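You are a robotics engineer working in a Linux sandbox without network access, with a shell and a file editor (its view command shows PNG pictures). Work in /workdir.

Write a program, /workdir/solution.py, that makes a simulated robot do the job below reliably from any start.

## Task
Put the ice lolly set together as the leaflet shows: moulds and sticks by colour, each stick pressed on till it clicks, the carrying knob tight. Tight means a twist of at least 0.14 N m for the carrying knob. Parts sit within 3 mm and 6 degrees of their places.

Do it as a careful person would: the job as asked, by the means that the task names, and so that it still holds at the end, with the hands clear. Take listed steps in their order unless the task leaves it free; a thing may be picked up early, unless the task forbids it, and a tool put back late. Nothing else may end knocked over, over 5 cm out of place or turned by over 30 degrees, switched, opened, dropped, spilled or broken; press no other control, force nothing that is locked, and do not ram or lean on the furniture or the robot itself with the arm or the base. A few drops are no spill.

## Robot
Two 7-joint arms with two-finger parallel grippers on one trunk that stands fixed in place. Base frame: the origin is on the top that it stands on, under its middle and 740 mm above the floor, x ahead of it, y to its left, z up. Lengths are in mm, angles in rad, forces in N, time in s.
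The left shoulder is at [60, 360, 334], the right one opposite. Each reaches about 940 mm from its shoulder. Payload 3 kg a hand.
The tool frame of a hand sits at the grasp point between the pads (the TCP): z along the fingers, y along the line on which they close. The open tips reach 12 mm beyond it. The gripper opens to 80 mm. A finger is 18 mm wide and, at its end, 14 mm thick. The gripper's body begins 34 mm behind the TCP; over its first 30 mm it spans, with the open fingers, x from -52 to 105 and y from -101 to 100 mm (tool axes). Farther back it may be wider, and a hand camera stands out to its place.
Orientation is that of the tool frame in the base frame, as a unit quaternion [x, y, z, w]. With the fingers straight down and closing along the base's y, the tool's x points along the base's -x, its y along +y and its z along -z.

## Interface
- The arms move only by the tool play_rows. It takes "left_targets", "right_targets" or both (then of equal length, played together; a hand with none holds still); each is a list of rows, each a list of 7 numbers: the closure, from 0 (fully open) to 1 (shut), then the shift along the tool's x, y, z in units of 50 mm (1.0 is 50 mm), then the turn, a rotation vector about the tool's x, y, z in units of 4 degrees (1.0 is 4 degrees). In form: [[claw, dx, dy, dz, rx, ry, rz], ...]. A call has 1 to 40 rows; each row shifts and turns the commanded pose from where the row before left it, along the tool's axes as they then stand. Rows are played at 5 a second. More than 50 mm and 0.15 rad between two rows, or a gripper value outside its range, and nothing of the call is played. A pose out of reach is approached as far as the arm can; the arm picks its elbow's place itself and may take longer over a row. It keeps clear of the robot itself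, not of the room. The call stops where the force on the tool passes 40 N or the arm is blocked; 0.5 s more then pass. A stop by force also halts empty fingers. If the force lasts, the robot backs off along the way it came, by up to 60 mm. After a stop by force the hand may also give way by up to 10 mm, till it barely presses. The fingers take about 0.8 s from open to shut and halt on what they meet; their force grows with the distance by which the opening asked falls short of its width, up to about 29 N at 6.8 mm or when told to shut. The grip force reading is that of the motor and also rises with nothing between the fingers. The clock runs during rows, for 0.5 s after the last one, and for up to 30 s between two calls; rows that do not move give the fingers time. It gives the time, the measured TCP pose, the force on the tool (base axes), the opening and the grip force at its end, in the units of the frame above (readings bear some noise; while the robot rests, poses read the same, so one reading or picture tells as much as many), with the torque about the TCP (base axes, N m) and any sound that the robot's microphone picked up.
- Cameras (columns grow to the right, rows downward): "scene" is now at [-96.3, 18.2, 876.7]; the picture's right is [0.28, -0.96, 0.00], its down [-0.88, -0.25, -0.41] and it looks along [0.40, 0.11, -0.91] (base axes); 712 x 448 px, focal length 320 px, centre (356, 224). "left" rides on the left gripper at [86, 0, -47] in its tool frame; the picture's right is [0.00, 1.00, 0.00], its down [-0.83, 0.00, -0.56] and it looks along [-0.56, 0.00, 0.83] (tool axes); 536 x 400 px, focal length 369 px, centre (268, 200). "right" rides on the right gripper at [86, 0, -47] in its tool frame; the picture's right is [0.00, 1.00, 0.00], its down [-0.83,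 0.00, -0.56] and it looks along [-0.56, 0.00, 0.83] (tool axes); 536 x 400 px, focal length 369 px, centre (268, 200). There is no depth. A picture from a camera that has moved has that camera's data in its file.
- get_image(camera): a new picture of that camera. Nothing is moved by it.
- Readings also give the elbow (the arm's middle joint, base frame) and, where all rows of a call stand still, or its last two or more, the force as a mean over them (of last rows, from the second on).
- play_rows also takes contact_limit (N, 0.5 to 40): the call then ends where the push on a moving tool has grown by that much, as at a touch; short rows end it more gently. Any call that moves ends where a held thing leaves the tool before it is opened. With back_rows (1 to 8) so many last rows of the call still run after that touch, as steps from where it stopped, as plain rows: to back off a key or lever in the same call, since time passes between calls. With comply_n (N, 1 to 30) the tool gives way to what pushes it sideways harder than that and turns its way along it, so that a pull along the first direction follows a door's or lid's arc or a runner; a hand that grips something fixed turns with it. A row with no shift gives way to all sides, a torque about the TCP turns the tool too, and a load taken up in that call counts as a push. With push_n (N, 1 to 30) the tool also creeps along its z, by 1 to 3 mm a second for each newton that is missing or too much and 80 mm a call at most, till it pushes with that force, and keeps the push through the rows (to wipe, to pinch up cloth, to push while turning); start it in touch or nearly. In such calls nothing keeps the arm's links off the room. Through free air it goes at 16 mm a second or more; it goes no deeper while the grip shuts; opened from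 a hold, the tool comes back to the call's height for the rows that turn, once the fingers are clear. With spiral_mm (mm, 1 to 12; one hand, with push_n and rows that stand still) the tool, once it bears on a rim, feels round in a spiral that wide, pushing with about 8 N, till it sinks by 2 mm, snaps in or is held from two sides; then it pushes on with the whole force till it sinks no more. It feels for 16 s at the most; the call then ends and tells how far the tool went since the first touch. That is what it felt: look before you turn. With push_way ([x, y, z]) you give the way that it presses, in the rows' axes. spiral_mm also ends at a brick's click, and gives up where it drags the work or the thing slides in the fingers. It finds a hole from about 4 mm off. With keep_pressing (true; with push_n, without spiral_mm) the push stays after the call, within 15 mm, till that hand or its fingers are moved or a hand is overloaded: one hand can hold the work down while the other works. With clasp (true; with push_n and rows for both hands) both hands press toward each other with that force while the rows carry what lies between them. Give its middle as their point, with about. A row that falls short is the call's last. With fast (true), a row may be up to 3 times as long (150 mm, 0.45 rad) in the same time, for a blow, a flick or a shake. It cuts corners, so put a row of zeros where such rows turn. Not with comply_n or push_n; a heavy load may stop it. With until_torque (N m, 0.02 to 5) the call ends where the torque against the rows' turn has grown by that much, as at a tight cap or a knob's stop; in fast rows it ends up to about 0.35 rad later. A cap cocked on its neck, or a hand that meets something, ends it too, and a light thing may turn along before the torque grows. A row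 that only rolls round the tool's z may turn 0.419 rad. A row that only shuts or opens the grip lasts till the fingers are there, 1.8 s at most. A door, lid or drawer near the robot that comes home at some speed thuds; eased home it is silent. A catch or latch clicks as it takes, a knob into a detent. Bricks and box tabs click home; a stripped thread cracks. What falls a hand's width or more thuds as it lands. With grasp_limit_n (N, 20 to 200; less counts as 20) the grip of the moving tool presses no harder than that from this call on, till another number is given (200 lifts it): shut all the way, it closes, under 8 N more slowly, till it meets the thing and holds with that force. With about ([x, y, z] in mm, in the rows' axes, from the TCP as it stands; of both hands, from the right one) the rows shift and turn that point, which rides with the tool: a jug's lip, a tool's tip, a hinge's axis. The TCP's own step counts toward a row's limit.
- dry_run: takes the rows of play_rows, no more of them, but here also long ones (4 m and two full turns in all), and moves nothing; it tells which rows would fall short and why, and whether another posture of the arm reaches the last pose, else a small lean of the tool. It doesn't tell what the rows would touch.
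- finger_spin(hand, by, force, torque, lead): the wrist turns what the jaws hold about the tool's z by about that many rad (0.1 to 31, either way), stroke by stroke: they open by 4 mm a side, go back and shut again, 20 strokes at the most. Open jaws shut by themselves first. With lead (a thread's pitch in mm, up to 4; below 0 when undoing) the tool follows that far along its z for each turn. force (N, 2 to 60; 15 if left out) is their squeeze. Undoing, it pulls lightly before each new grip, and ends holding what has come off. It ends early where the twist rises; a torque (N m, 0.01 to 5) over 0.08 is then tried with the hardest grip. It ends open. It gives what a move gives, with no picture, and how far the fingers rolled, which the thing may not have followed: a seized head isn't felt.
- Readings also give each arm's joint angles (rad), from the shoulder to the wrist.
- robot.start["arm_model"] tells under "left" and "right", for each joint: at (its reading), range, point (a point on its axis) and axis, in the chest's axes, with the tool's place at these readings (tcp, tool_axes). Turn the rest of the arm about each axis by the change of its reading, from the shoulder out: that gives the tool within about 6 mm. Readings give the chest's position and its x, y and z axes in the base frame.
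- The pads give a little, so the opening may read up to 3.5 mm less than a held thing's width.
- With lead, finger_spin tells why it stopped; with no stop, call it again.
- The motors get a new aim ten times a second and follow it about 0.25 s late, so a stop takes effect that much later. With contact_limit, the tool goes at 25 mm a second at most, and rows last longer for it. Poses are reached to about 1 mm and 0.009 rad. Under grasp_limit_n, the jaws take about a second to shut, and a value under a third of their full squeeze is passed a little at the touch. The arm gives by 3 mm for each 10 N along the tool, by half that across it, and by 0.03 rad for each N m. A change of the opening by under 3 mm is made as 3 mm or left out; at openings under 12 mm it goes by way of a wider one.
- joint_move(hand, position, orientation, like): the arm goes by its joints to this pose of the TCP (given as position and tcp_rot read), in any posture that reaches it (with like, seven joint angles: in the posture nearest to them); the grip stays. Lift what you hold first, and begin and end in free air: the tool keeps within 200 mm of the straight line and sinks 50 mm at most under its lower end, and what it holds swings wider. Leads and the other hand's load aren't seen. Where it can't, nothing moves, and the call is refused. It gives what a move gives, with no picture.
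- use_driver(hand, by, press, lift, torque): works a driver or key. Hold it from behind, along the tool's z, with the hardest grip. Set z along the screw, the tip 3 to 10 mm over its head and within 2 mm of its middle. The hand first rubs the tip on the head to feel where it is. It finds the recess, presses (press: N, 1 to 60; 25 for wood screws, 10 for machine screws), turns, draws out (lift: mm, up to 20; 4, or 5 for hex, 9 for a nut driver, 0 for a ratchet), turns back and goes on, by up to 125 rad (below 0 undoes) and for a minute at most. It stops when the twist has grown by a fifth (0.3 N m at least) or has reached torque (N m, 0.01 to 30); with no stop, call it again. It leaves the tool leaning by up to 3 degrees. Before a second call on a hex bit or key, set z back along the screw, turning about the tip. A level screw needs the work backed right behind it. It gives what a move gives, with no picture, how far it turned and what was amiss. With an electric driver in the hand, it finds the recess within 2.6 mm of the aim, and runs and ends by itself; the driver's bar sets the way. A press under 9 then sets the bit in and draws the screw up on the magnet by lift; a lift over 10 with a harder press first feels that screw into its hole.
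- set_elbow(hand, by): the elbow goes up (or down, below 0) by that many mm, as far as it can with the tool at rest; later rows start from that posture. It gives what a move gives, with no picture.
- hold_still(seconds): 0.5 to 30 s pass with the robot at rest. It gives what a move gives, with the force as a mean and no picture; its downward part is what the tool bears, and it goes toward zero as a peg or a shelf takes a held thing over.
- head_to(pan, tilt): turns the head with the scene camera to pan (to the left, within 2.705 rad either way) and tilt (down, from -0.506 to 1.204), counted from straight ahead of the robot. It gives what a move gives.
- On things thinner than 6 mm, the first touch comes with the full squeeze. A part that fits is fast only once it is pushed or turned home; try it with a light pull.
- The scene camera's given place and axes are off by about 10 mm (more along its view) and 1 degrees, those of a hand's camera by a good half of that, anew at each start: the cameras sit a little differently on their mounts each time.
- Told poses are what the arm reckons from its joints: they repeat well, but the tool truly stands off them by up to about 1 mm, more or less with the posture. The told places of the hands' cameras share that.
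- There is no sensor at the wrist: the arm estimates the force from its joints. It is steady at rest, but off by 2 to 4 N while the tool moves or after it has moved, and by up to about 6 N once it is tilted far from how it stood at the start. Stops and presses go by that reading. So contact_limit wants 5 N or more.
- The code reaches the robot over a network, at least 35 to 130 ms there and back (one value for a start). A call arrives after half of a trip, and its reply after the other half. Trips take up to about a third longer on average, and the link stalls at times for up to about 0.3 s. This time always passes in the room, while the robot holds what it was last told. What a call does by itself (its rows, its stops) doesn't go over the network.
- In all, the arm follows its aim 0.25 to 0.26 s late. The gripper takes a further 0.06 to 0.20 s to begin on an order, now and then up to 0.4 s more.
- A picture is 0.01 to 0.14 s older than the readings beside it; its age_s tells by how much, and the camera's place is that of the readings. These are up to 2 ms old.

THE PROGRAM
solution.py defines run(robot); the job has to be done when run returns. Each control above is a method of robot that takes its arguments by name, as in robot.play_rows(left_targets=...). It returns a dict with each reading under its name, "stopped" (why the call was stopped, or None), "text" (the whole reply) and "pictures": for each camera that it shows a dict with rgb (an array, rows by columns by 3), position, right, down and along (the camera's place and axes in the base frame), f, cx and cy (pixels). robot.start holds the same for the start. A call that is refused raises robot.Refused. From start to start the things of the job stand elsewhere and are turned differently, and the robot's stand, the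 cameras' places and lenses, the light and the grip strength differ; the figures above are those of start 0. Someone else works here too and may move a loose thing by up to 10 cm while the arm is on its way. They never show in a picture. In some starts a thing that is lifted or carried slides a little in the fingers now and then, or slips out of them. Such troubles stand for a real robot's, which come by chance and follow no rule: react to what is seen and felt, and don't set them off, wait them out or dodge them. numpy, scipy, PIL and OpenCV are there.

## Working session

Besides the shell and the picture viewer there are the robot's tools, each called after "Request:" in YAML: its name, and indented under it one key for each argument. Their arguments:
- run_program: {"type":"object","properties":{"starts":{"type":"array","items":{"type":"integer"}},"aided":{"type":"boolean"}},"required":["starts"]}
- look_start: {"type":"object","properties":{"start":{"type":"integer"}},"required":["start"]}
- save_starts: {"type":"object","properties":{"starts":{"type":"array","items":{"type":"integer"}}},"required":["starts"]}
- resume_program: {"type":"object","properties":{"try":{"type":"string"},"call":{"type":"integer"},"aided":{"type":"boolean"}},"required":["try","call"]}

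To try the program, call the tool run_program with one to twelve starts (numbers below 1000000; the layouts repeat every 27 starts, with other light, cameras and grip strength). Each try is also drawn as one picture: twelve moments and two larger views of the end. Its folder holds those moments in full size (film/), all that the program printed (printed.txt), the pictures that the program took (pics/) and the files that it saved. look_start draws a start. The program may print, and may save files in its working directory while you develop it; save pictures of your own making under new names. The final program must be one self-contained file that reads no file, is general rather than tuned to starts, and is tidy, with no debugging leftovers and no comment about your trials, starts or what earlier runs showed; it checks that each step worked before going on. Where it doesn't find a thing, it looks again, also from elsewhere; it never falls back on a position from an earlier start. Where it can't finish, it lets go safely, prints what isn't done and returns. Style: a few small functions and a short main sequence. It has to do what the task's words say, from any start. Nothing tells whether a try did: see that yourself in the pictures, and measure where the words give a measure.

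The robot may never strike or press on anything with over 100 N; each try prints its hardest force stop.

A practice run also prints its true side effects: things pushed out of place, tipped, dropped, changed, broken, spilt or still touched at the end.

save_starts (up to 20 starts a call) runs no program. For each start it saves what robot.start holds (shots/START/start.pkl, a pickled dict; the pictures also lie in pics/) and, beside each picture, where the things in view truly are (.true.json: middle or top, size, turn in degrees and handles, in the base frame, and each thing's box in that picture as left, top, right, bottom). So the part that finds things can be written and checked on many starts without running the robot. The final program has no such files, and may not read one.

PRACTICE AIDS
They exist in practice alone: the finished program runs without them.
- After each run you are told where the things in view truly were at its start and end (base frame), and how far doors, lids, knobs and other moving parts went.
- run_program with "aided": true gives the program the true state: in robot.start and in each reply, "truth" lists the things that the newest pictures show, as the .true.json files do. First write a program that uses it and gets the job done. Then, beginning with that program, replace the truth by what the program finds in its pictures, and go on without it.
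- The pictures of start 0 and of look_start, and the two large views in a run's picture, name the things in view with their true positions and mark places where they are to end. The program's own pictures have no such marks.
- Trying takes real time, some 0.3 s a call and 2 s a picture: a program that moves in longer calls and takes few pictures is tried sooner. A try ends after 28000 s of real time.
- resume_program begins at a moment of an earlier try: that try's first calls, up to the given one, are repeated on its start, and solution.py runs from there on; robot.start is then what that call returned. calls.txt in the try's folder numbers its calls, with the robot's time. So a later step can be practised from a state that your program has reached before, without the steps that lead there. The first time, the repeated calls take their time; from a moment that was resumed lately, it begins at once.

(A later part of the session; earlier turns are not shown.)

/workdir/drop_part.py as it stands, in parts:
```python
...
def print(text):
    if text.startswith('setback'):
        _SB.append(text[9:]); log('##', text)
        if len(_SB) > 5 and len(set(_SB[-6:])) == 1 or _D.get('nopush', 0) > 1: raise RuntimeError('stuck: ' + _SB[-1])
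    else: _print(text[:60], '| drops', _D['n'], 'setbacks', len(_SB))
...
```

View /workdir/v/final_close_048.png

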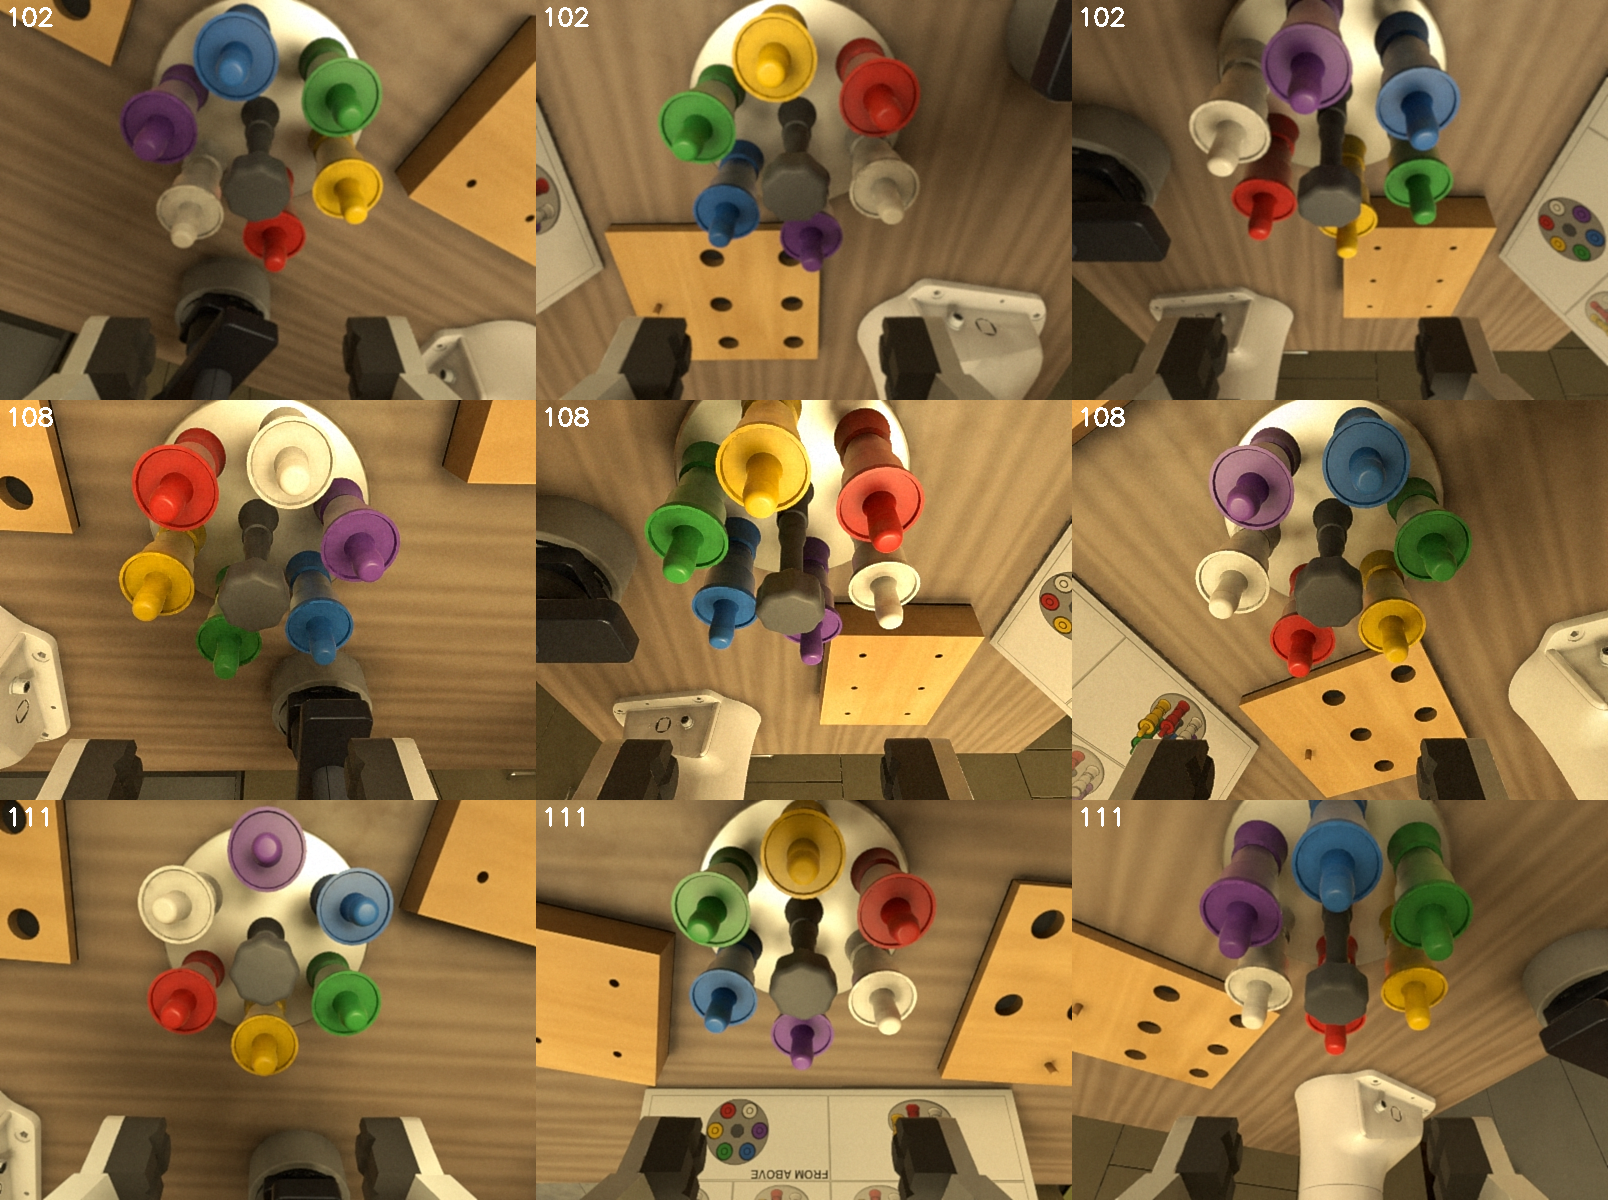

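Request:
run_program:
  starts: [113,114,115,116,117,118,119,120]
  aided: false

```text
start 113: the program ran to its end; ended at 748 s after 396 calls; force stops 0; side effects: none; picture: runs/049_start113/film.png
truly, at the start (base frame, mm): ice lolly stand middle [298.0, -1.0, 32.0], turned -86.0 degrees; red lolly mould middle [298.0, 254.0, 42.0], turned -86.0 degrees; yellow lolly mould middle [213.0, 318.0, 42.0], turned -86.0 degrees; green lolly mould middle [223.0, 178.0, 42.0], turned -86.0 degrees; blue lolly mould middle [303.0, 184.0, 42.0], turned -86.0 degrees; purple lolly mould middle [293.0, 324.0, 42.0], turned -86.0 degrees; white lolly mould middle [218.0, 248.0, 42.0], turned -86.0 degrees; red lolly stick middle [279.0, -297.0, 46.0], turned -85.0 degrees; yellow lolly stick middle [347.0, -151.0, 46.0], turned -85.0 degrees; green lolly stick middle [273.0, -227.0, 46.0], turned -85.0 degrees; blue lolly stick middle [267.0, -158.0, 46.0], turned -85.0 degrees; purple lolly stick middle [353.0, -221.0, 46.0], turned -85.0 degrees; white lolly stick middle [359.0, -291.0, 46.0], turned -85.0 degrees; carrying knob middle [373.0, 309.0, 31.0], turned 131.0 degrees; rice vinegar bottle middle [750.0, 200.0, 320.0], turned -11.0 degrees; bread crumbs canister middle [750.0, -150.0, 285.0], turned 19.0 degrees
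truly, at the end (base frame, mm): ice lolly stand middle [296.0, 1.0, 32.0], turned -95.0 degrees; red lolly mould middle [241.0, -25.0, 50.0], turned -115.0 degrees; yellow lolly mould middle [292.0, -60.0, 50.0], turned -115.0 degrees; green lolly mould middle [348.0, -34.0, 50.0], turned -126.0 degrees; blue lolly mould middle [353.0, 28.0, 50.0], turned -114.0 degrees; purple lolly mould middle [302.0, 63.0, 50.0], turned -165.0 degrees; white lolly mould middle [246.0, 37.0, 50.0], turned -84.0 degrees; red lolly stick middle [241.0, -25.0, 83.0], turned -75.0 degrees; yellow lolly stick middle [292.0, -60.0, 83.0], turned -105.0 degrees; green lolly stick middle [348.0, -34.0, 83.0], turned -85.0 degrees; blue lolly stick middle [353.0, 28.0, 83.0], turned -95.0 degrees; purple lolly stick middle [302.0, 63.0, 83.0], turned -71.0 degrees; white lolly stick middle [246.0, 37.0, 83.0], turned -75.0 degrees; carrying knob middle [296.0, 1.0, 91.0], turned -132.0 degrees
the set is put together

start 114: the program ran to its end; ended at 922 s after 517 calls; force stops 0; side effects: none; picture: runs/049_start114/film.png
truly, at the start (base frame, mm): ice lolly stand middle [307.0, 62.0, 32.0], turned 170.0 degrees; red lolly mould middle [349.0, 309.0, 42.0], turned -87.0 degrees; yellow lolly mould middle [265.0, 375.0, 42.0], turned -87.0 degrees; green lolly mould middle [272.0, 236.0, 42.0], turned -87.0 degrees; blue lolly mould middle [352.0, 240.0, 42.0], turned -87.0 degrees; purple lolly mould middle [345.0, 379.0, 42.0], turned -87.0 degrees; white lolly mould middle [269.0, 306.0, 42.0], turned -87.0 degrees; red lolly stick middle [300.0, -240.0, 46.0], turned -90.0 degrees; yellow lolly stick middle [380.0, -100.0, 46.0], turned -90.0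 degrees; green lolly stick middle [300.0, -170.0, 46.0], turned -90.0 degrees; blue lolly stick middle [257.0, -100.0, 45.0], turned 111.0 degrees; purple lolly stick middle [380.0, -170.0, 46.0], turned -90.0 degrees; white lolly stick middle [469.0, -327.0, 24.0], turned -68.0 degrees; carrying knob middle [406.0, 270.0, 34.0], turned 169.0 degrees; rice vinegar bottle middle [800.0, 250.0, 320.0], turned -11.0 degrees; bread crumbs canister middle [800.0, -100.0, 285.0], turned 19.0 degrees
truly, at the end (base frame, mm): ice lolly stand middle [306.0, 62.0, 32.0], turned 171.0 degrees; red lolly mould middle [284.0, 120.0, 50.0], turned -47.0 degrees; yellow lolly mould middle [245.0, 72.0, 50.0], turned -16.0 degrees; green lolly mould middle [267.0, 14.0, 50.0], turned -46.0 degrees; blue lolly mould middle [328.0, 5.0, 50.0], turned -147.0 degrees; white lolly mould middle [345.0, 111.0, 50.0], turned -147.0 degrees; red lolly stick middle [284.0, 120.0, 83.0], turned -155.0 degrees; yellow lolly stick middle [245.0, 72.0, 83.0], turned -90.0 degrees; green lolly stick middle [267.0, 14.0, 83.0], turned -50.0 degrees; blue lolly stick middle [328.0, 5.0, 83.0], turned 131.0 degrees; purple lolly stick middle [367.0, 53.0, 83.0], turned -101.0 degrees; white lolly stick middle [345.0, 111.0, 83.0], turned -180.0 degrees; carrying knob middle [306.0, 62.0, 91.0], turned 65.0 degrees
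setback: the purple mould slipped out of the fingers
setback: the white stick is not as it should be in the right hand
setback: the carrying knob is not as it should be in the left hand
the set is put together

start 115: the program ran to its end; ended at 880 s after 473 calls; force stops 0; side effects: none; picture: runs/049_start115/film.png
truly, at the start (base frame, mm): ice lolly stand middle [286.0, 43.0, 32.0], turned 94.0 degrees; red lolly mould middle [360.0, 290.0, 42.0], turned -90.0 degrees; yellow lolly mould middle [280.0, 360.0, 42.0], turned -90.0 degrees; green lolly mould middle [280.0, 220.0, 42.0], turned -90.0 degrees; blue lolly mould middle [360.0, 220.0, 42.0], turned -90.0 degrees; purple lolly mould middle [360.0, 360.0, 42.0], turned -90.0 degrees; white lolly mould middle [280.0, 290.0, 42.0], turned -90.0 degrees; red lolly stick middle [293.0, -260.0, 46.0], turned -93.0 degrees; yellow lolly stick middle [380.0, -124.0, 46.0], turned -93.0 degrees; green lolly stick middle [297.0, -190.0, 46.0], turned -93.0 degrees; blue lolly stick middle [301.0, -120.0, 46.0], turned -93.0 degrees; purple lolly stick middle [419.0, -193.0, 45.0], turned -147.0 degrees; white lolly stick middle [412.0, -274.0, 46.0], turned 132.0 degrees; carrying knob middle [475.0, 372.0, 22.0], turned -131.0 degrees; rice vinegar bottle middle [800.0, 250.0, 320.0], turned -11.0 degrees; ice lolly set leaflet middle [565.0, 60.0, 133.0], turned -90.0 degrees
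truly, at the end (base frame, mm): ice lolly stand middle [286.0, 43.0, 32.0], turned 93.0 degrees; red lolly mould middle [339.0, 77.0, 50.0], turned -95.0 degrees; yellow lolly mould middle [283.0, 106.0, 50.0], turned -140.0 degrees; purple lolly mould middle [290.0, -19.0, 50.0], turned 173.0 degrees; white lolly mould middle [342.0, 16.0, 50.0], turned -91.0 degrees; red lolly stick middle [339.0, 77.0, 83.0], turned -64.0 degrees; yellow lolly stick middle [283.0, 106.0, 83.0], turned -73.0 degrees; green lolly stick middle [231.0, 71.0, 83.0], turned 156.0 degrees; blue lolly stick middle [235.0, 9.0, 83.0], turned -115.0 degrees; purple lolly stick middle [290.0, -19.0, 83.0], turned -155.0 degrees; white lolly stick middle [342.0, 16.0, 83.0], turned 102.0 degrees; carrying knob middle [286.0, 43.0, 91.0], turned -153.0 degrees
setback: the purple mould slipped out of the fingers
setback: the red mould slipped out of the fingers
the set is put together

start 116: the program ran to its end; ended at 703 s after 373 calls; force stops 0; side effects: none; picture: runs/049_start116/film.png
truly, at the start (base frame, mm): ice lolly stand middle [393.0, 109.0, 32.0], turned -179.0 degrees; red lolly mould middle [401.0, 363.0, 42.0], turned -93.0 degrees; yellow lolly mould middle [325.0, 438.0, 42.0], turned -93.0 degrees; green lolly mould middle [317.0, 298.0, 42.0], turned -93.0 degrees; blue lolly mould middle [397.0, 293.0, 42.0], turned -93.0 degrees; purple lolly mould middle [405.0, 433.0, 42.0], turned -93.0 degrees; white lolly mould middle [321.0, 368.0, 42.0], turned -93.0 degrees; red lolly stick middle [366.0, -210.0, 46.0], turned -95.0 degrees; yellow lolly stick middle [457.0, -77.0, 46.0], turned -95.0 degrees; green lolly stick middle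 [372.0, -140.0, 46.0], turned -95.0 degrees; blue lolly stick middle [303.0, -49.0, 38.0], turned 167.0 degrees; purple lolly stick middle [451.0, -147.0, 46.0], turned -95.0 degrees; white lolly stick middle [445.0, -217.0, 46.0], turned -95.0 degrees; carrying knob middle [471.0, 359.0, 57.0], turned -93.0 degrees; ice lolly set leaflet middle [615.0, 110.0, 133.0], turned -90.0 degrees; stick holder middle [412.0, -143.0, 22.0], turned -95.0 degrees
truly, at the end (base frame, mm): ice lolly stand middle [394.0, 108.0, 32.0], turned -179.0 degrees; red lolly mould middle [362.0, 162.0, 50.0], turned -33.0 degrees; yellow lolly mould middle [332.0, 108.0, 50.0], turned -103.0 degrees; green lolly mould middle [364.0, 54.0, 50.0], turned -114.0 degrees; blue lolly mould middle [426.0, 55.0, 50.0], turned -173.0 degrees; purple lolly mould middle [455.0, 109.0, 50.0], turned 177.0 degrees; white lolly mould middle [424.0, 163.0, 50.0], turned -123.0 degrees; red lolly stick middle [362.0, 162.0, 83.0], turned -114.0 degrees; yellow lolly stick middle [332.0, 108.0, 83.0], turned -65.0 degrees; green lolly stick middle [364.0, 54.0, 83.0], turned -105.0 degrees; blue lolly stick middle [426.0, 55.0, 83.0], turned -163.0 degrees; purple lolly stick middle [455.0, 109.0, 83.0], turned -45.0 degrees; white lolly stick middle [424.0, 163.0, 83.0], turned -95.0 degrees; carrying knob middle [394.0, 108.0, 91.0], turned -153.0 degrees
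the set is put together

start 117: the program ran to its end; ended at 737 s after 388 calls; force stops 0; side effects: none; picture: runs/049_start117/film.png
truly, at the start (base frame, mm): ice lolly stand middle [196.0, 32.0, 32.0], turned 92.0 degrees; red lolly mould middle [286.0, 289.0, 42.0], turned -85.0 degrees; yellow lolly mould middle [200.0, 352.0, 42.0], turned -85.0 degrees; green lolly mould middle [213.0, 212.0, 42.0], turned -85.0 degrees; blue lolly mould middle [292.0, 220.0, 42.0], turned -85.0 degrees; purple lolly mould middle [279.0, 359.0, 42.0], turned -85.0 degrees; white lolly mould middle [206.0, 282.0, 42.0], turned -85.0 degrees; red lolly stick middle [263.0, -289.0, 46.0], turned -90.0 degrees; yellow lolly stick middle [343.0, -149.0, 46.0], turned -90.0 degrees; green lolly stick middle [263.0, -219.0, 46.0], turned -90.0 degrees; blue lolly stick middle [235.0, -110.0, 46.0], turned -113.0 degrees; purple lolly stick middle [343.0, -219.0, 46.0], turned -90.0 degrees; white lolly stick middle [337.0, -334.0, 44.0], turned -28.0 degrees; carrying knob middle [343.0, 351.0, 31.0], turned 162.0 degrees; rice vinegar bottle middle [750.0, 200.0, 320.0], turned -11.0 degrees; bread crumbs canister middle [750.0, -150.0, 285.0], turned 19.0 degrees
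truly, at the end (base frame, mm): ice lolly stand middle [196.0, 32.0, 32.0], turned 91.0 degrees; red lolly mould middle [250.0, 64.0, 50.0], turned -146.0 degrees; yellow lolly mould middle [195.0, 94.0, 50.0], turned -46.0 degrees; green lolly mould middle [142.0, 62.0, 50.0], turned 4.0 degrees; blue lolly mould middle [143.0, 0.0, 50.0], turned -46.0 degrees; purple lolly mould middle [197.0, -30.0, 50.0], turned -35.0 degrees; white lolly mould middle [250.0, 2.0, 50.0], turned -46.0 degrees; red lolly stick middle [250.0, 64.0, 83.0], turned -91.0 degrees; yellow lolly stick middle [195.0, 94.0, 83.0], turned -76.0 degrees; green lolly stick middle [142.0, 62.0, 83.0], turned 158.0 degrees; blue lolly stick middle [143.0, 0.0, 83.0], turned -144.0 degrees; purple lolly stick middle [197.0, -30.0, 83.0], turned -111.0 degrees; white lolly stick middle [250.0, 2.0, 83.0], turned -79.0 degrees; carrying knob middle [196.0, 32.0, 91.0], turned -22.0 degrees
the set is put together

start 118: the program ran to its end; ended at 692 s after 353 calls; force stops 0; side effects: none; picture: runs/049_start118/film.png
truly, at the start (base frame, mm): ice lolly stand middle [357.0, 15.0, 32.0], turned 77.0 degrees; red lolly mould middle [380.0, 282.0, 42.0], turned -81.0 degrees; yellow lolly mould middle [290.0, 339.0, 42.0], turned -81.0 degrees; green lolly mould middle [312.0, 201.0, 42.0], turned -81.0 degrees; blue lolly mould middle [391.0, 213.0, 42.0], turned -81.0 degrees; purple lolly mould middle [369.0, 351.0, 42.0], turned -81.0 degrees; white lolly mould middle [301.0, 270.0, 42.0], turned -81.0 degrees; red lolly stick middle [377.0, -298.0, 46.0], turned -84.0 degrees; yellow lolly stick middle [442.0, -151.0, 46.0], turned -84.0 degrees; green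 lolly stick middle [370.0, -228.0, 46.0], turned -84.0 degrees; blue lolly stick middle [363.0, -159.0, 46.0], turned -84.0 degrees; purple lolly stick middle [449.0, -221.0, 46.0], turned -84.0 degrees; white lolly stick middle [456.0, -290.0, 46.0], turned -84.0 degrees; carrying knob middle [449.0, 293.0, 57.0], turned -81.0 degrees; bread crumbs canister middle [850.0, -150.0, 285.0], turned 19.0 degrees; ice lolly set leaflet middle [615.0, 10.0, 133.0], turned -90.0 degrees
truly, at the end (base frame, mm): ice lolly stand middle [357.0, 16.0, 32.0], turned 74.0 degrees; red lolly mould middle [418.0, 31.0, 50.0], turned -124.0 degrees; yellow lolly mould middle [375.0, 76.0, 50.0], turned -63.0 degrees; green lolly mould middle [315.0, 61.0, 50.0], turned -104.0 degrees; blue lolly mould middle [298.0, 2.0, 50.0], turned -144.0 degrees; purple lolly mould middle [340.0, -43.0, 50.0], turned -74.0 degrees; white lolly mould middle [400.0, -29.0, 50.0], turned -64.0 degrees; red lolly stick middle [418.0, 31.0, 83.0], turned -118.0 degrees; yellow lolly stick middle [375.0, 76.0, 83.0], turned -97.0 degrees; green lolly stick middle [315.0, 61.0, 83.0], turned -47.0 degrees; blue lolly stick middle [298.0, 2.0, 83.0], turned -107.0 degrees; purple lolly stick middle [340.0, -43.0, 83.0], turned -117.0 degrees; white lolly stick middle [400.0, -29.0, 83.0], turned -107.0 degrees; carrying knob middle [357.0, 16.0, 91.0], turned -134.0 degrees
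the set is put together

start 119: the program ran to its end; ended at 840 s after 451 calls; force stops 0; side effects: none; picture: runs/049_start119/film.png
truly, at the start (base frame, mm): ice lolly stand middle [281.0, 127.0, 32.0], turned 90.0 degrees; red lolly mould middle [410.0, 340.0, 42.0], turned -90.0 degrees; yellow lolly mould middle [330.0, 410.0, 42.0], turned -90.0 degrees; green lolly mould middle [330.0, 270.0, 42.0], turned -90.0 degrees; blue lolly mould middle [410.0, 270.0, 42.0], turned -90.0 degrees; purple lolly mould middle [410.0, 410.0, 42.0], turned -90.0 degrees; white lolly mould middle [330.0, 340.0, 42.0], turned -90.0 degrees; red lolly stick middle [455.0, -271.0, 23.0], turned 5.0 degrees; yellow lolly stick middle [475.0, -32.0, 44.0], turned -53.0 degrees; green lolly stick middle [350.0, -120.0, 46.0], turned -90.0 degrees; blue lolly stick middle [288.0, -11.0, 24.0], turned -175.0 degrees; purple lolly stick middle [430.0, -120.0, 46.0], turned -90.0 degrees; white lolly stick middle [430.0, -190.0, 46.0], turned -90.0 degrees; carrying knob middle [511.0, 370.0, 24.0], turned 58.0 degrees; ice lolly set leaflet middle [615.0, 110.0, 133.0], turned -90.0 degrees; bread crumbs canister middle [850.0, -50.0, 285.0], turned 19.0 degrees
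truly, at the end (base frame, mm): ice lolly stand middle [283.0, 128.0, 32.0], turned 89.0 degrees; yellow lolly mould middle [284.0, 190.0, 50.0], turned 9.0 degrees; green lolly mould middle [230.0, 160.0, 50.0], turned -67.0 degrees; blue lolly mould middle [229.0, 98.0, 50.0], turned -51.0 degrees; purple lolly mould middle [282.0, 66.0, 50.0], turned -172.0 degrees; white lolly mould middle [336.0, 96.0, 50.0], turned -62.0 degrees; red lolly stick middle [337.0, 158.0, 83.0], turned 162.0 degrees; yellow lolly stick middle [284.0, 190.0, 83.0], turned 17.0 degrees; green lolly stick middle [230.0, 160.0, 83.0], turned -31.0 degrees; blue lolly stick middle [229.0, 98.0, 83.0], turned -70.0 degrees; purple lolly stick middle [282.0, 66.0, 83.0], turned -91.0 degrees; white lolly stick middle [336.0, 96.0, 83.0], turned -51.0 degrees; carrying knob middle [283.0, 128.0, 91.0], turned 142.0 degrees
the set is put together

start 120: the program ran to its end; ended at 837 s after 462 calls; force stops 0; side effects: none; picture: runs/049_start120/film.png
truly, at the start (base frame, mm): ice lolly stand middle [337.0, 46.0, 32.0], turned -62.0 degrees; red lolly mould middle [391.0, 294.0, 42.0], turned -89.0 degrees; yellow lolly mould middle [310.0, 363.0, 42.0], turned -89.0 degrees; green lolly mould middle [312.0, 223.0, 42.0], turned -89.0 degrees; blue lolly mould middle [392.0, 224.0, 42.0], turned -89.0 degrees; purple lolly mould middle [390.0, 364.0, 42.0], turned -89.0 degrees; white lolly mould middle [311.0, 293.0, 42.0], turned -89.0 degrees; red lolly stick middle [282.0, -329.0, 23.0], turned 177.0 degrees; yellow lolly stick middle [434.0, -151.0, 46.0], turned -98.0 degrees; green lolly stick middle [344.0, -209.0, 46.0], turned -98.0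 degrees; blue lolly stick middle [354.0, -140.0, 46.0], turned -98.0 degrees; purple lolly stick middle [423.0, -221.0, 46.0], turned -98.0 degrees; white lolly stick middle [413.0, -290.0, 46.0], turned -98.0 degrees; carrying knob middle [455.0, 318.0, 31.0], turned 156.0 degrees; bread crumbs canister middle [850.0, -100.0, 285.0], turned 19.0 degrees; ice lolly set leaflet middle [608.0, 45.0, 133.0], turned -89.0 degrees
truly, at the end (base frame, mm): ice lolly stand middle [337.0, 46.0, 32.0], turned -62.0 degrees; red lolly mould middle [304.0, -6.0, 50.0], turned -160.0 degrees; yellow lolly mould middle [366.0, -9.0, 50.0], turned -149.0 degrees; green lolly mould middle [399.0, 44.0, 50.0], turned -93.0 degrees; blue lolly mould middle [370.0, 98.0, 50.0], turned -119.0 degrees; purple lolly mould middle [308.0, 101.0, 50.0], turned -57.0 degrees; white lolly mould middle [275.0, 48.0, 50.0], turned -170.0 degrees; red lolly stick middle [304.0, -6.0, 83.0], turned 49.0 degrees; yellow lolly stick middle [366.0, -9.0, 83.0], turned -118.0 degrees; green lolly stick middle [399.0, 44.0, 83.0], turned -108.0 degrees; blue lolly stick middle [370.0, 98.0, 83.0], turned -99.0 degrees; purple lolly stick middle [308.0, 101.0, 83.0], turned -59.0 degrees; white lolly stick middle [275.0, 48.0, 83.0], turned -48.0 degrees; carrying knob middle [337.0, 46.0, 91.0], turned 47.0 degrees
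setback: the green mould slipped out of the fingers
the set is put together
```

Request:
run_program:
  starts: [121,122,123,124,125,126,127]
  aided: false

```text
start 121: the program ran to its end; ended at 760 s after 414 calls; force stops 0; side effects: none; picture: runs/050_start121/film.png
truly, at the start (base frame, mm): ice lolly stand middle [350.0, -42.0, 32.0], turned -92.0 degrees; red lolly mould middle [360.0, 190.0, 42.0], turned -90.0 degrees; yellow lolly mould middle [280.0, 260.0, 42.0], turned -90.0 degrees; green lolly mould middle [280.0, 120.0, 42.0], turned -90.0 degrees; blue lolly mould middle [360.0, 120.0, 42.0], turned -90.0 degrees; purple lolly mould middle [360.0, 260.0, 42.0], turned -90.0 degrees; white lolly mould middle [280.0, 190.0, 42.0], turned -90.0 degrees; red lolly stick middle [300.0, -340.0, 46.0], turned -90.0 degrees; yellow lolly stick middle [380.0, -200.0, 46.0], turned -90.0 degrees; green lolly stick middle [300.0, -270.0, 46.0], turned -90.0 degrees; blue lolly stick middle [300.0, -200.0, 46.0], turned -90.0 degrees; purple lolly stick middle [380.0, -270.0, 46.0], turned -90.0 degrees; white lolly stick middle [396.0, -426.0, 24.0], turned 4.0 degrees; carrying knob middle [426.0, 233.0, 31.0], turned 136.0 degrees; rice vinegar bottle middle [800.0, 150.0, 320.0], turned -11.0 degrees; ice lolly set leaflet middle [565.0, -40.0, 133.0], turned -90.0 degrees
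truly, at the end (base frame, mm): ice lolly stand middle [349.0, -41.0, 32.0], turned -93.0 degrees; red lolly mould middle [294.0, -69.0, 50.0], turned -140.0 degrees; yellow lolly mould middle [346.0, -103.0, 50.0], turned -171.0 degrees; green lolly mould middle [401.0, -76.0, 50.0], turned -111.0 degrees; blue lolly mould middle [405.0, -14.0, 50.0], turned -61.0 degrees; purple lolly mould middle [354.0, 21.0, 50.0], turned -81.0 degrees; white lolly mould middle [298.0, -8.0, 50.0], turned -61.0 degrees; red lolly stick middle [294.0, -69.0, 83.0], turned -112.0 degrees; yellow lolly stick middle [346.0, -103.0, 83.0], turned -101.0 degrees; green lolly stick middle [401.0, -76.0, 83.0], turned -91.0 degrees; blue lolly stick middle [405.0, -14.0, 83.0], turned -82.0 degrees; purple lolly stick middle [354.0, 21.0, 83.0], turned -71.0 degrees; white lolly stick middle [298.0, -8.0, 83.0], turned -162.0 degrees; carrying knob middle [349.0, -41.0, 91.0], turned -173.0 degrees
the set is put together

start 122: the program ran to its end; ended at 733 s after 363 calls; force stops 0; side effects: none; picture: runs/050_start122/film.png
truly, at the start (base frame, mm): ice lolly stand middle [292.0, 111.0, 32.0], turned -89.0 degrees; red lolly mould middle [360.0, 340.0, 42.0], turned -90.0 degrees; yellow lolly mould middle [280.0, 410.0, 42.0], turned -90.0 degrees; green lolly mould middle [280.0, 270.0, 42.0], turned -90.0 degrees; blue lolly mould middle [360.0, 270.0, 42.0], turned -90.0 degrees; purple lolly mould middle [360.0, 410.0, 42.0], turned -90.0 degrees; white lolly mould middle [280.0, 340.0, 42.0], turned -90.0 degrees; red lolly stick middle [327.0, -206.0, 46.0], turned -83.0 degrees; yellow lolly stick middle [390.0, -57.0, 46.0], turned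 -83.0 degrees; green lolly stick middle [319.0, -136.0, 46.0], turned -83.0 degrees; blue lolly stick middle [311.0, -67.0, 46.0], turned -83.0 degrees; purple lolly stick middle [398.0, -127.0, 46.0], turned -83.0 degrees; white lolly stick middle [406.0, -197.0, 46.0], turned -83.0 degrees; carrying knob middle [417.0, 388.0, 31.0], turned -118.0 degrees; bread crumbs canister middle [800.0, -50.0, 285.0], turned 19.0 degrees; rice vinegar bottle middle [800.0, 300.0, 320.0], turned -11.0 degrees
truly, at the end (base frame, mm): ice lolly stand middle [294.0, 111.0, 32.0], turned -89.0 degrees; red lolly mould middle [242.0, 78.0, 50.0], turned -159.0 degrees; yellow lolly mould middle [296.0, 49.0, 50.0], turned -140.0 degrees; green lolly mould middle [349.0, 81.0, 50.0], turned -109.0 degrees; blue lolly mould middle [347.0, 143.0, 50.0], turned -111.0 degrees; purple lolly mould middle [294.0, 173.0, 50.0], turned -149.0 degrees; white lolly mould middle [241.0, 141.0, 50.0], turned -60.0 degrees; red lolly stick middle [242.0, 78.0, 83.0], turned 158.0 degrees; yellow lolly stick middle [296.0, 49.0, 83.0], turned -44.0 degrees; green lolly stick middle [349.0, 81.0, 83.0], turned -83.0 degrees; blue lolly stick middle [347.0, 143.0, 83.0], turned -63.0 degrees; purple lolly stick middle [294.0, 173.0, 83.0], turned -34.0 degrees; white lolly stick middle [241.0, 141.0, 83.0], turned -34.0 degrees; carrying knob middle [294.0, 111.0, 91.0], turned -38.0 degrees
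the set is put together

start 123: the program ran to its end; ended at 773 s after 415 calls; force stops 0; side effects: none; picture: runs/050_start123/film.png
truly, at the start (base frame, mm): ice lolly stand middle [193.0, 19.0, 32.0], turned -10.0 degrees; red lolly mould middle [282.0, 280.0, 42.0], turned -80.0 degrees; yellow lolly mould middle [192.0, 336.0, 42.0], turned -80.0 degrees; green lolly mould middle [215.0, 198.0, 42.0], turned -80.0 degrees; blue lolly mould middle [294.0, 211.0, 42.0], turned -80.0 degrees; purple lolly mould middle [271.0, 349.0, 42.0], turned -80.0 degrees; white lolly mould middle [204.0, 267.0, 42.0], turned -80.0 degrees; red lolly stick middle [262.0, -339.0, 46.0], turned 156.0 degrees; yellow lolly stick middle [336.0, -96.0, 24.0], turned -161.0 degrees; green lolly stick middle [203.0, -256.0, 45.0], turned 108.0 degrees; blue lolly stick middle [250.0, -159.0, 46.0], turned -91.0 degrees; purple lolly stick middle [328.0, -231.0, 46.0], turned -91.0 degrees; white lolly stick middle [326.0, -301.0, 46.0], turned -91.0 degrees; carrying knob middle [351.0, 292.0, 57.0], turned -80.0 degrees; rice vinegar bottle middle [750.0, 200.0, 320.0], turned -11.0 degrees; bread crumbs canister middle [750.0, -150.0, 285.0], turned 19.0 degrees
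truly, at the end (base frame, mm): ice lolly stand middle [193.0, 18.0, 32.0], turned -10.0 degrees; red lolly mould middle [215.0, -40.0, 50.0], turned -31.0 degrees; yellow lolly mould middle [254.0, 8.0, 50.0], turned -121.0 degrees; green lolly mould middle [234.0, 66.0, 50.0], turned -161.0 degrees; blue lolly mould middle [173.0, 77.0, 50.0], turned -51.0 degrees; purple lolly mould middle [132.0, 29.0, 50.0], turned -11.0 degrees; white lolly mould middle [154.0, -29.0, 50.0], turned -61.0 degrees; red lolly stick middle [215.0, -40.0, 83.0], turned 135.0 degrees; yellow lolly stick middle [254.0, 8.0, 83.0], turned 163.0 degrees; green lolly stick middle [234.0, 66.0, 83.0], turned -2.0 degrees; blue lolly stick middle [173.0, 77.0, 83.0], turned 148.0 degrees; purple lolly stick middle [132.0, 29.0, 83.0], turned -152.0 degrees; white lolly stick middle [154.0, -29.0, 83.0], turned -162.0 degrees; carrying knob middle [193.0, 18.0, 91.0], turned -11.0 degrees
the set is put together

start 124: the program ran to its end; ended at 743 s after 378 calls; force stops 0; side effects: none; picture: runs/050_start124/film.png
truly, at the start (base frame, mm): ice lolly stand middle [326.0, -44.0, 32.0], turned 161.0 degrees; red lolly mould middle [360.0, 190.0, 42.0], turned -90.0 degrees; yellow lolly mould middle [280.0, 260.0, 42.0], turned -90.0 degrees; green lolly mould middle [280.0, 120.0, 42.0], turned -90.0 degrees; blue lolly mould middle [360.0, 120.0, 42.0], turned -90.0 degrees; purple lolly mould middle [360.0, 260.0, 42.0], turned -90.0 degrees; white lolly mould middle [280.0, 190.0, 42.0], turned -90.0 degrees; red lolly stick middle [324.0, -372.0, 46.0], turned -88.0 degrees; yellow lolly stick middle [399.0, -229.0, 46.0], turned -88.0 degrees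; green lolly stick middle [322.0, -302.0, 46.0], turned -88.0 degrees; blue lolly stick middle [319.0, -232.0, 46.0], turned -88.0 degrees; purple lolly stick middle [401.0, -299.0, 46.0], turned -88.0 degrees; white lolly stick middle [404.0, -369.0, 46.0], turned -88.0 degrees; carrying knob middle [487.0, 203.0, 20.0], turned -35.0 degrees; ice lolly set leaflet middle [565.0, -40.0, 133.0], turned -90.0 degrees; rice vinegar bottle middle [800.0, 150.0, 320.0], turned -11.0 degrees
truly, at the end (base frame, mm): ice lolly stand middle [325.0, -44.0, 32.0], turned 159.0 degrees; red lolly mould middle [316.0, 17.0, 50.0], turned -52.0 degrees; yellow lolly mould middle [268.0, -22.0, 50.0], turned -82.0 degrees; green lolly mould middle [277.0, -83.0, 50.0], turned -62.0 degrees; blue lolly mould middle [335.0, -105.0, 50.0], turned -130.0 degrees; purple lolly mould middle [383.0, -67.0, 50.0], turned 179.0 degrees; white lolly mould middle [373.0, -5.0, 50.0], turned -132.0 degrees; red lolly stick middle [316.0, 17.0, 83.0], turned -108.0 degrees; yellow lolly stick middle [268.0, -22.0, 83.0], turned -109.0 degrees; green lolly stick middle [277.0, -83.0, 83.0], turned -70.0 degrees; blue lolly stick middle [335.0, -105.0, 83.0], turned -97.0 degrees; purple lolly stick middle [383.0, -67.0, 83.0], turned -109.0 degrees; white lolly stick middle [373.0, -5.0, 83.0], turned 8.0 degrees; carrying knob middle [325.0, -44.0, 91.0], turned 127.0 degrees
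the set is put together

start 125: the program ran to its end; ended at 883 s after 453 calls; force stops 0; side effects: none; picture: runs/050_start125/film.png
truly, at the start (base frame, mm): ice lolly stand middle [343.0, 114.0, 32.0], turned -87.0 degrees; red lolly mould middle [410.0, 340.0, 42.0], turned -90.0 degrees; yellow lolly mould middle [330.0, 410.0, 42.0], turned -90.0 degrees; green lolly mould middle [330.0, 270.0, 42.0], turned -90.0 degrees; blue lolly mould middle [410.0, 270.0, 42.0], turned -90.0 degrees; purple lolly mould middle [410.0, 410.0, 42.0], turned -90.0 degrees; white lolly mould middle [330.0, 340.0, 42.0], turned -90.0 degrees; red lolly stick middle [302.0, -244.0, 23.0], turned -72.0 degrees; yellow lolly stick middle [432.0, -48.0, 46.0], turned -87.0 degrees; green lolly stick middle [317.0, -122.0, 46.0], turned 57.0 degrees; blue lolly stick middle [352.0, -52.0, 46.0], turned -87.0 degrees; purple lolly stick middle [436.0, -118.0, 46.0], turned -87.0 degrees; white lolly stick middle [440.0, -188.0, 46.0], turned -87.0 degrees; carrying knob middle [480.0, 340.0, 57.0], turned -90.0 degrees; stick holder middle [396.0, -120.0, 22.0], turned -87.0 degrees; ice lolly set leaflet middle [615.0, 110.0, 133.0], turned -90.0 degrees
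truly, at the end (base frame, mm): ice lolly stand middle [344.0, 113.0, 32.0], turned -87.0 degrees; red lolly mould middle [293.0, 79.0, 50.0], turned -30.0 degrees; yellow lolly mould middle [347.0, 50.0, 50.0], turned -97.0 degrees; green lolly mould middle [400.0, 84.0, 50.0], turned -83.0 degrees; blue lolly mould middle [397.0, 146.0, 50.0], turned -110.0 degrees; purple lolly mould middle [341.0, 175.0, 50.0], turned -158.0 degrees; white lolly mould middle [290.0, 141.0, 50.0], turned -51.0 degrees; red lolly stick middle [293.0, 79.0, 83.0], turned 17.0 degrees; yellow lolly stick middle [347.0, 50.0, 83.0], turned -77.0 degrees; green lolly stick middle [400.0, 84.0, 83.0], turned 97.0 degrees; blue lolly stick middle [397.0, 146.0, 83.0], turned -77.0 degrees; purple lolly stick middle [341.0, 175.0, 83.0], turned -67.0 degrees; white lolly stick middle [290.0, 141.0, 83.0], turned -31.0 degrees; carrying knob middle [344.0, 113.0, 91.0], turned -140.0 degrees
setback: the red mould slipped out of the fingers
the set is put together

start 126: the program ran to its end; ended at 839 s after 451 calls; force stops 0; side effects: none; picture: runs/050_start126/film.png
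truly, at the start (base frame, mm): ice lolly stand middle [278.0, -44.0, 32.0], turned -84.0 degrees; red lolly mould middle [349.0, 224.0, 42.0], turned -95.0 degrees; yellow lolly mould middle [276.0, 301.0, 42.0], turned -95.0 degrees; green lolly mould middle [263.0, 161.0, 42.0], turned -95.0 degrees; blue lolly mould middle [343.0, 154.0, 42.0], turned -95.0 degrees; purple lolly mould middle [355.0, 293.0, 42.0], turned -95.0 degrees; white lolly mould middle [269.0, 231.0, 42.0], turned -95.0 degrees; red lolly stick middle [202.0, -343.0, 18.0], turned 73.0 degrees; yellow lolly stick middle [380.0, -200.0, 46.0], turned -90.0 degrees; green lolly stick middle [300.0, -270.0, 46.0], turned -90.0 degrees; blue lolly stick middle [300.0, -200.0, 46.0], turned -90.0 degrees; purple lolly stick middle [380.0, -270.0, 46.0], turned -90.0 degrees; white lolly stick middle [422.0, -439.0, 24.0], turned -27.0 degrees; carrying knob middle [427.0, 259.0, 31.0], turned 130.0 degrees; ice lolly set leaflet middle [565.0, -40.0, 133.0], turned -90.0 degrees; bread crumbs canister middle [800.0, -200.0, 285.0], turned 19.0 degrees
truly, at the end (base frame, mm): ice lolly stand middle [273.0, -41.0, 32.0], turned -87.0 degrees; red lolly mould middle [220.0, -75.0, 50.0], turned -121.0 degrees; yellow lolly mould middle [277.0, -103.0, 50.0], turned -128.0 degrees; green lolly mould middle [329.0, -70.0, 50.0], turned 152.0 degrees; blue lolly mould middle [325.0, -8.0, 50.0], turned -138.0 degrees; purple lolly mould middle [270.0, 21.0, 50.0], turned -68.0 degrees; white lolly mould middle [218.0, -13.0, 50.0], turned -78.0 degrees; red lolly stick middle [220.0, -75.0, 83.0], turned 119.0 degrees; yellow lolly stick middle [277.0, -103.0, 83.0], turned -121.0 degrees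; green lolly stick middle [329.0, -70.0, 83.0], turned -92.0 degrees; blue lolly stick middle [325.0, -8.0, 83.0], turned -42.0 degrees; purple lolly stick middle [270.0, 21.0, 83.0], turned -81.0 degrees; white lolly stick middle [218.0, -13.0, 83.0], turned 1.0 degrees; carrying knob middle [273.0, -41.0, 91.0], turned -125.0 degrees
the set is put together

start 127: the program ran to its end; ended at 779 s after 400 calls; force stops 0; side effects: none; picture: runs/050_start127/film.png
truly, at the start (base frame, mm): ice lolly stand middle [238.0, -41.0, 32.0], turned 79.0 degrees; red lolly mould middle [308.0, 216.0, 42.0], turned -89.0 degrees; yellow lolly mould middle [227.0, 285.0, 42.0], turned -89.0 degrees; green lolly mould middle [229.0, 145.0, 42.0], turned -89.0 degrees; blue lolly mould middle [309.0, 146.0, 42.0], turned -89.0 degrees; purple lolly mould middle [307.0, 286.0, 42.0], turned -89.0 degrees; white lolly mould middle [228.0, 215.0, 42.0], turned -89.0 degrees; red lolly stick middle [205.0, -338.0, 46.0], turned -103.0 degrees; yellow lolly stick middle [315.0, -220.0, 46.0], turned -103.0 degrees; green lolly stick middle [221.0, -270.0, 46.0], turned -103.0 degrees; blue lolly stick middle [237.0, -202.0, 46.0], turned -103.0 degrees; purple lolly stick middle [299.0, -288.0, 46.0], turned -103.0 degrees; white lolly stick middle [282.0, -356.0, 46.0], turned -103.0 degrees; carrying knob middle [378.0, 217.0, 57.0], turned -89.0 degrees; rice vinegar bottle middle [750.0, 150.0, 320.0], turned -11.0 degrees; bread crumbs canister middle [750.0, -200.0, 285.0], turned 19.0 degrees
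truly, at the end (base frame, mm): ice lolly stand middle [238.0, -43.0, 32.0], turned 77.0 degrees; red lolly mould middle [298.0, -25.0, 50.0], turned -122.0 degrees; yellow lolly mould middle [253.0, 17.0, 50.0], turned -163.0 degrees; green lolly mould middle [194.0, -1.0, 50.0], turned -4.0 degrees; blue lolly mould middle [179.0, -61.0, 50.0], turned 7.0 degrees; purple lolly mould middle [224.0, -104.0, 50.0], turned -153.0 degrees; white lolly mould middle [284.0, -86.0, 50.0], turned -73.0 degrees; red lolly stick middle [298.0, -25.0, 83.0], turned -137.0 degrees; yellow lolly stick middle [253.0, 17.0, 83.0], turned -87.0 degrees; green lolly stick middle [194.0, -1.0, 83.0], turned -137.0 degrees; blue lolly stick middle [179.0, -61.0, 83.0], turned -67.0 degrees; purple lolly stick middle [224.0, -104.0, 83.0], turned -87.0 degrees; white lolly stick middle [284.0, -86.0, 83.0], turned -117.0 degrees; carrying knob middle [238.0, -43.0, 91.0], turned -83.0 degrees
setback: the white stick slipped out of the fingers
the set is put together
```

View /workdir/runs/049_start114/film.png

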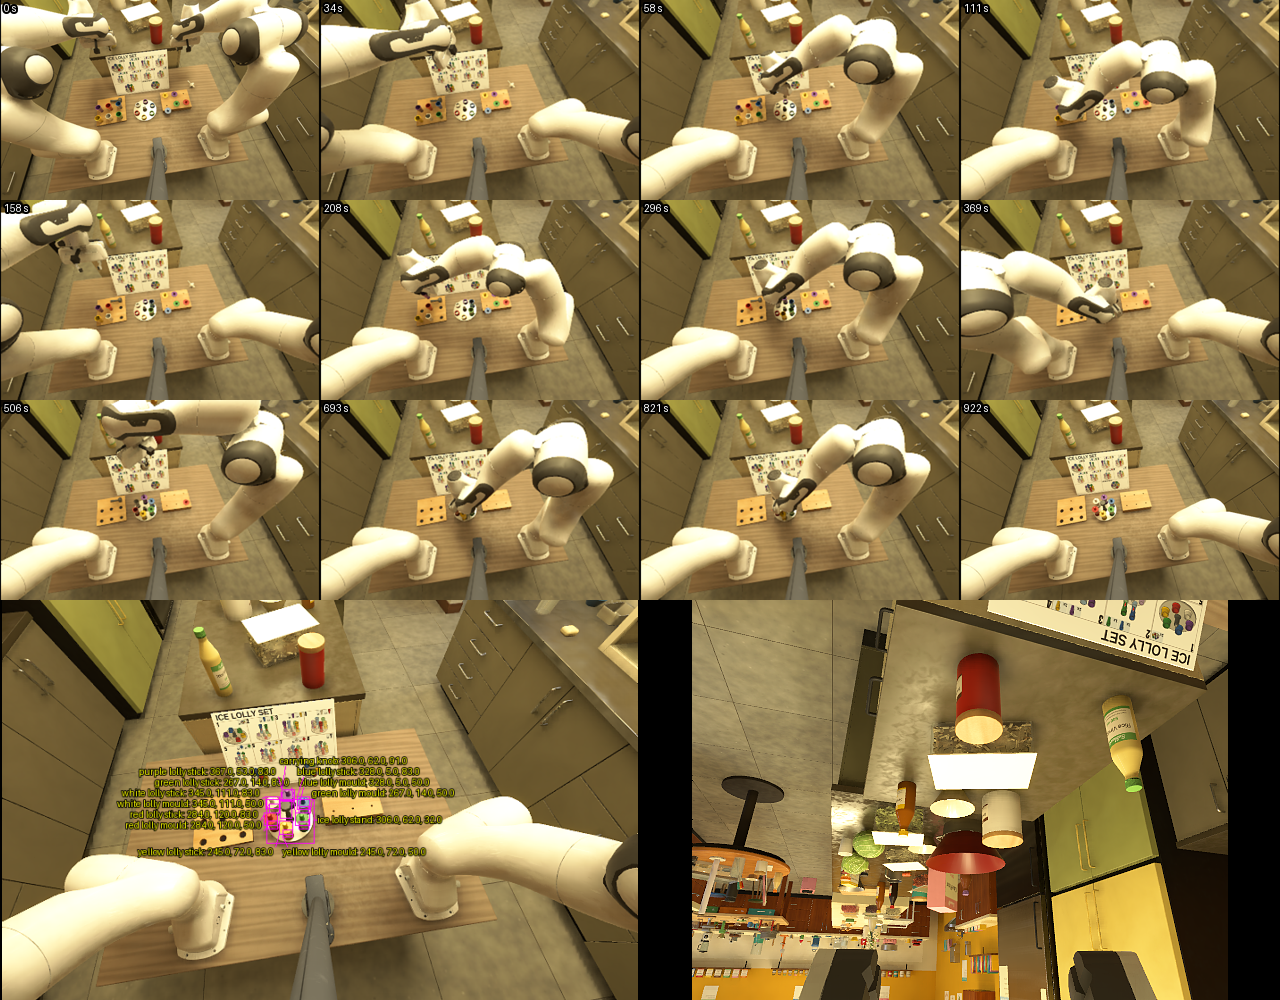

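```bash
cd /workdir && python - <<'E'
import glob, cv2, numpy as np, os
rows=[]
for s in (114,115,119):
    f=sorted(x for x in glob.glob(f'runs/049_start{s}/pics/*.png') if 'scene' not in x)
    ims=[cv2.imread(x) for x in f[-3:]]
    for im in ims: cv2.putText(im,str(s),(5,25),0,0.8,(255,255,255),2)
    rows.append(np.hstack(ims))
cv2.imwrite('v/final_close_049.png',cv2.resize(np.vstack(rows),None,fx=0.75,fy=0.75,interpolation=cv2.INTER_AREA))
f=sorted(x for x in glob.glob('runs/049_start114/pics/*.png') if 'scene' not in x)
print(len(f))
g=f[-48:]
ims=[]
for x in g:
    im=cv2.resize(cv2.imread(x),(201,150),interpolation=cv2.INTER_AREA); cv2.putText(im,os.path.basename(x)[:-4],(3,14),0,0.45,(255,255,255),1); ims.append(im)
cv2.imwrite('v/sheet114.png',np.vstack([np.hstack(ims[i:i+8]) for i in range(0,48,8)]))
E
cat runs/04[89]_start1*/printed.txt runs/050_start1*/printed.txt | sort | uniq -c; grep -l slipped runs/04[89]_start1*/printed.txt runs/050_start1*/printed.txt | wc -l; cmp solution.py runs/050_start127/solution.py && cmp solution.py runs/048_start101/solution.py && echo same
```

```text
102
      2 setback: the blue mould slipped out of the fingers
      1 setback: the carrying knob is not as it should be in the left hand
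      1 setback: the green mould slipped out of the fingers
      2 setback: the purple mould slipped out of the fingers
      3 setback: the red mould slipped out of the fingers
      1 setback: the white mould slipped out of the fingers
      1 setback: the white stick is not as it should be in the right hand
      1 setback: the white stick slipped out of the fingers
     27 the set is put together
8
same
```

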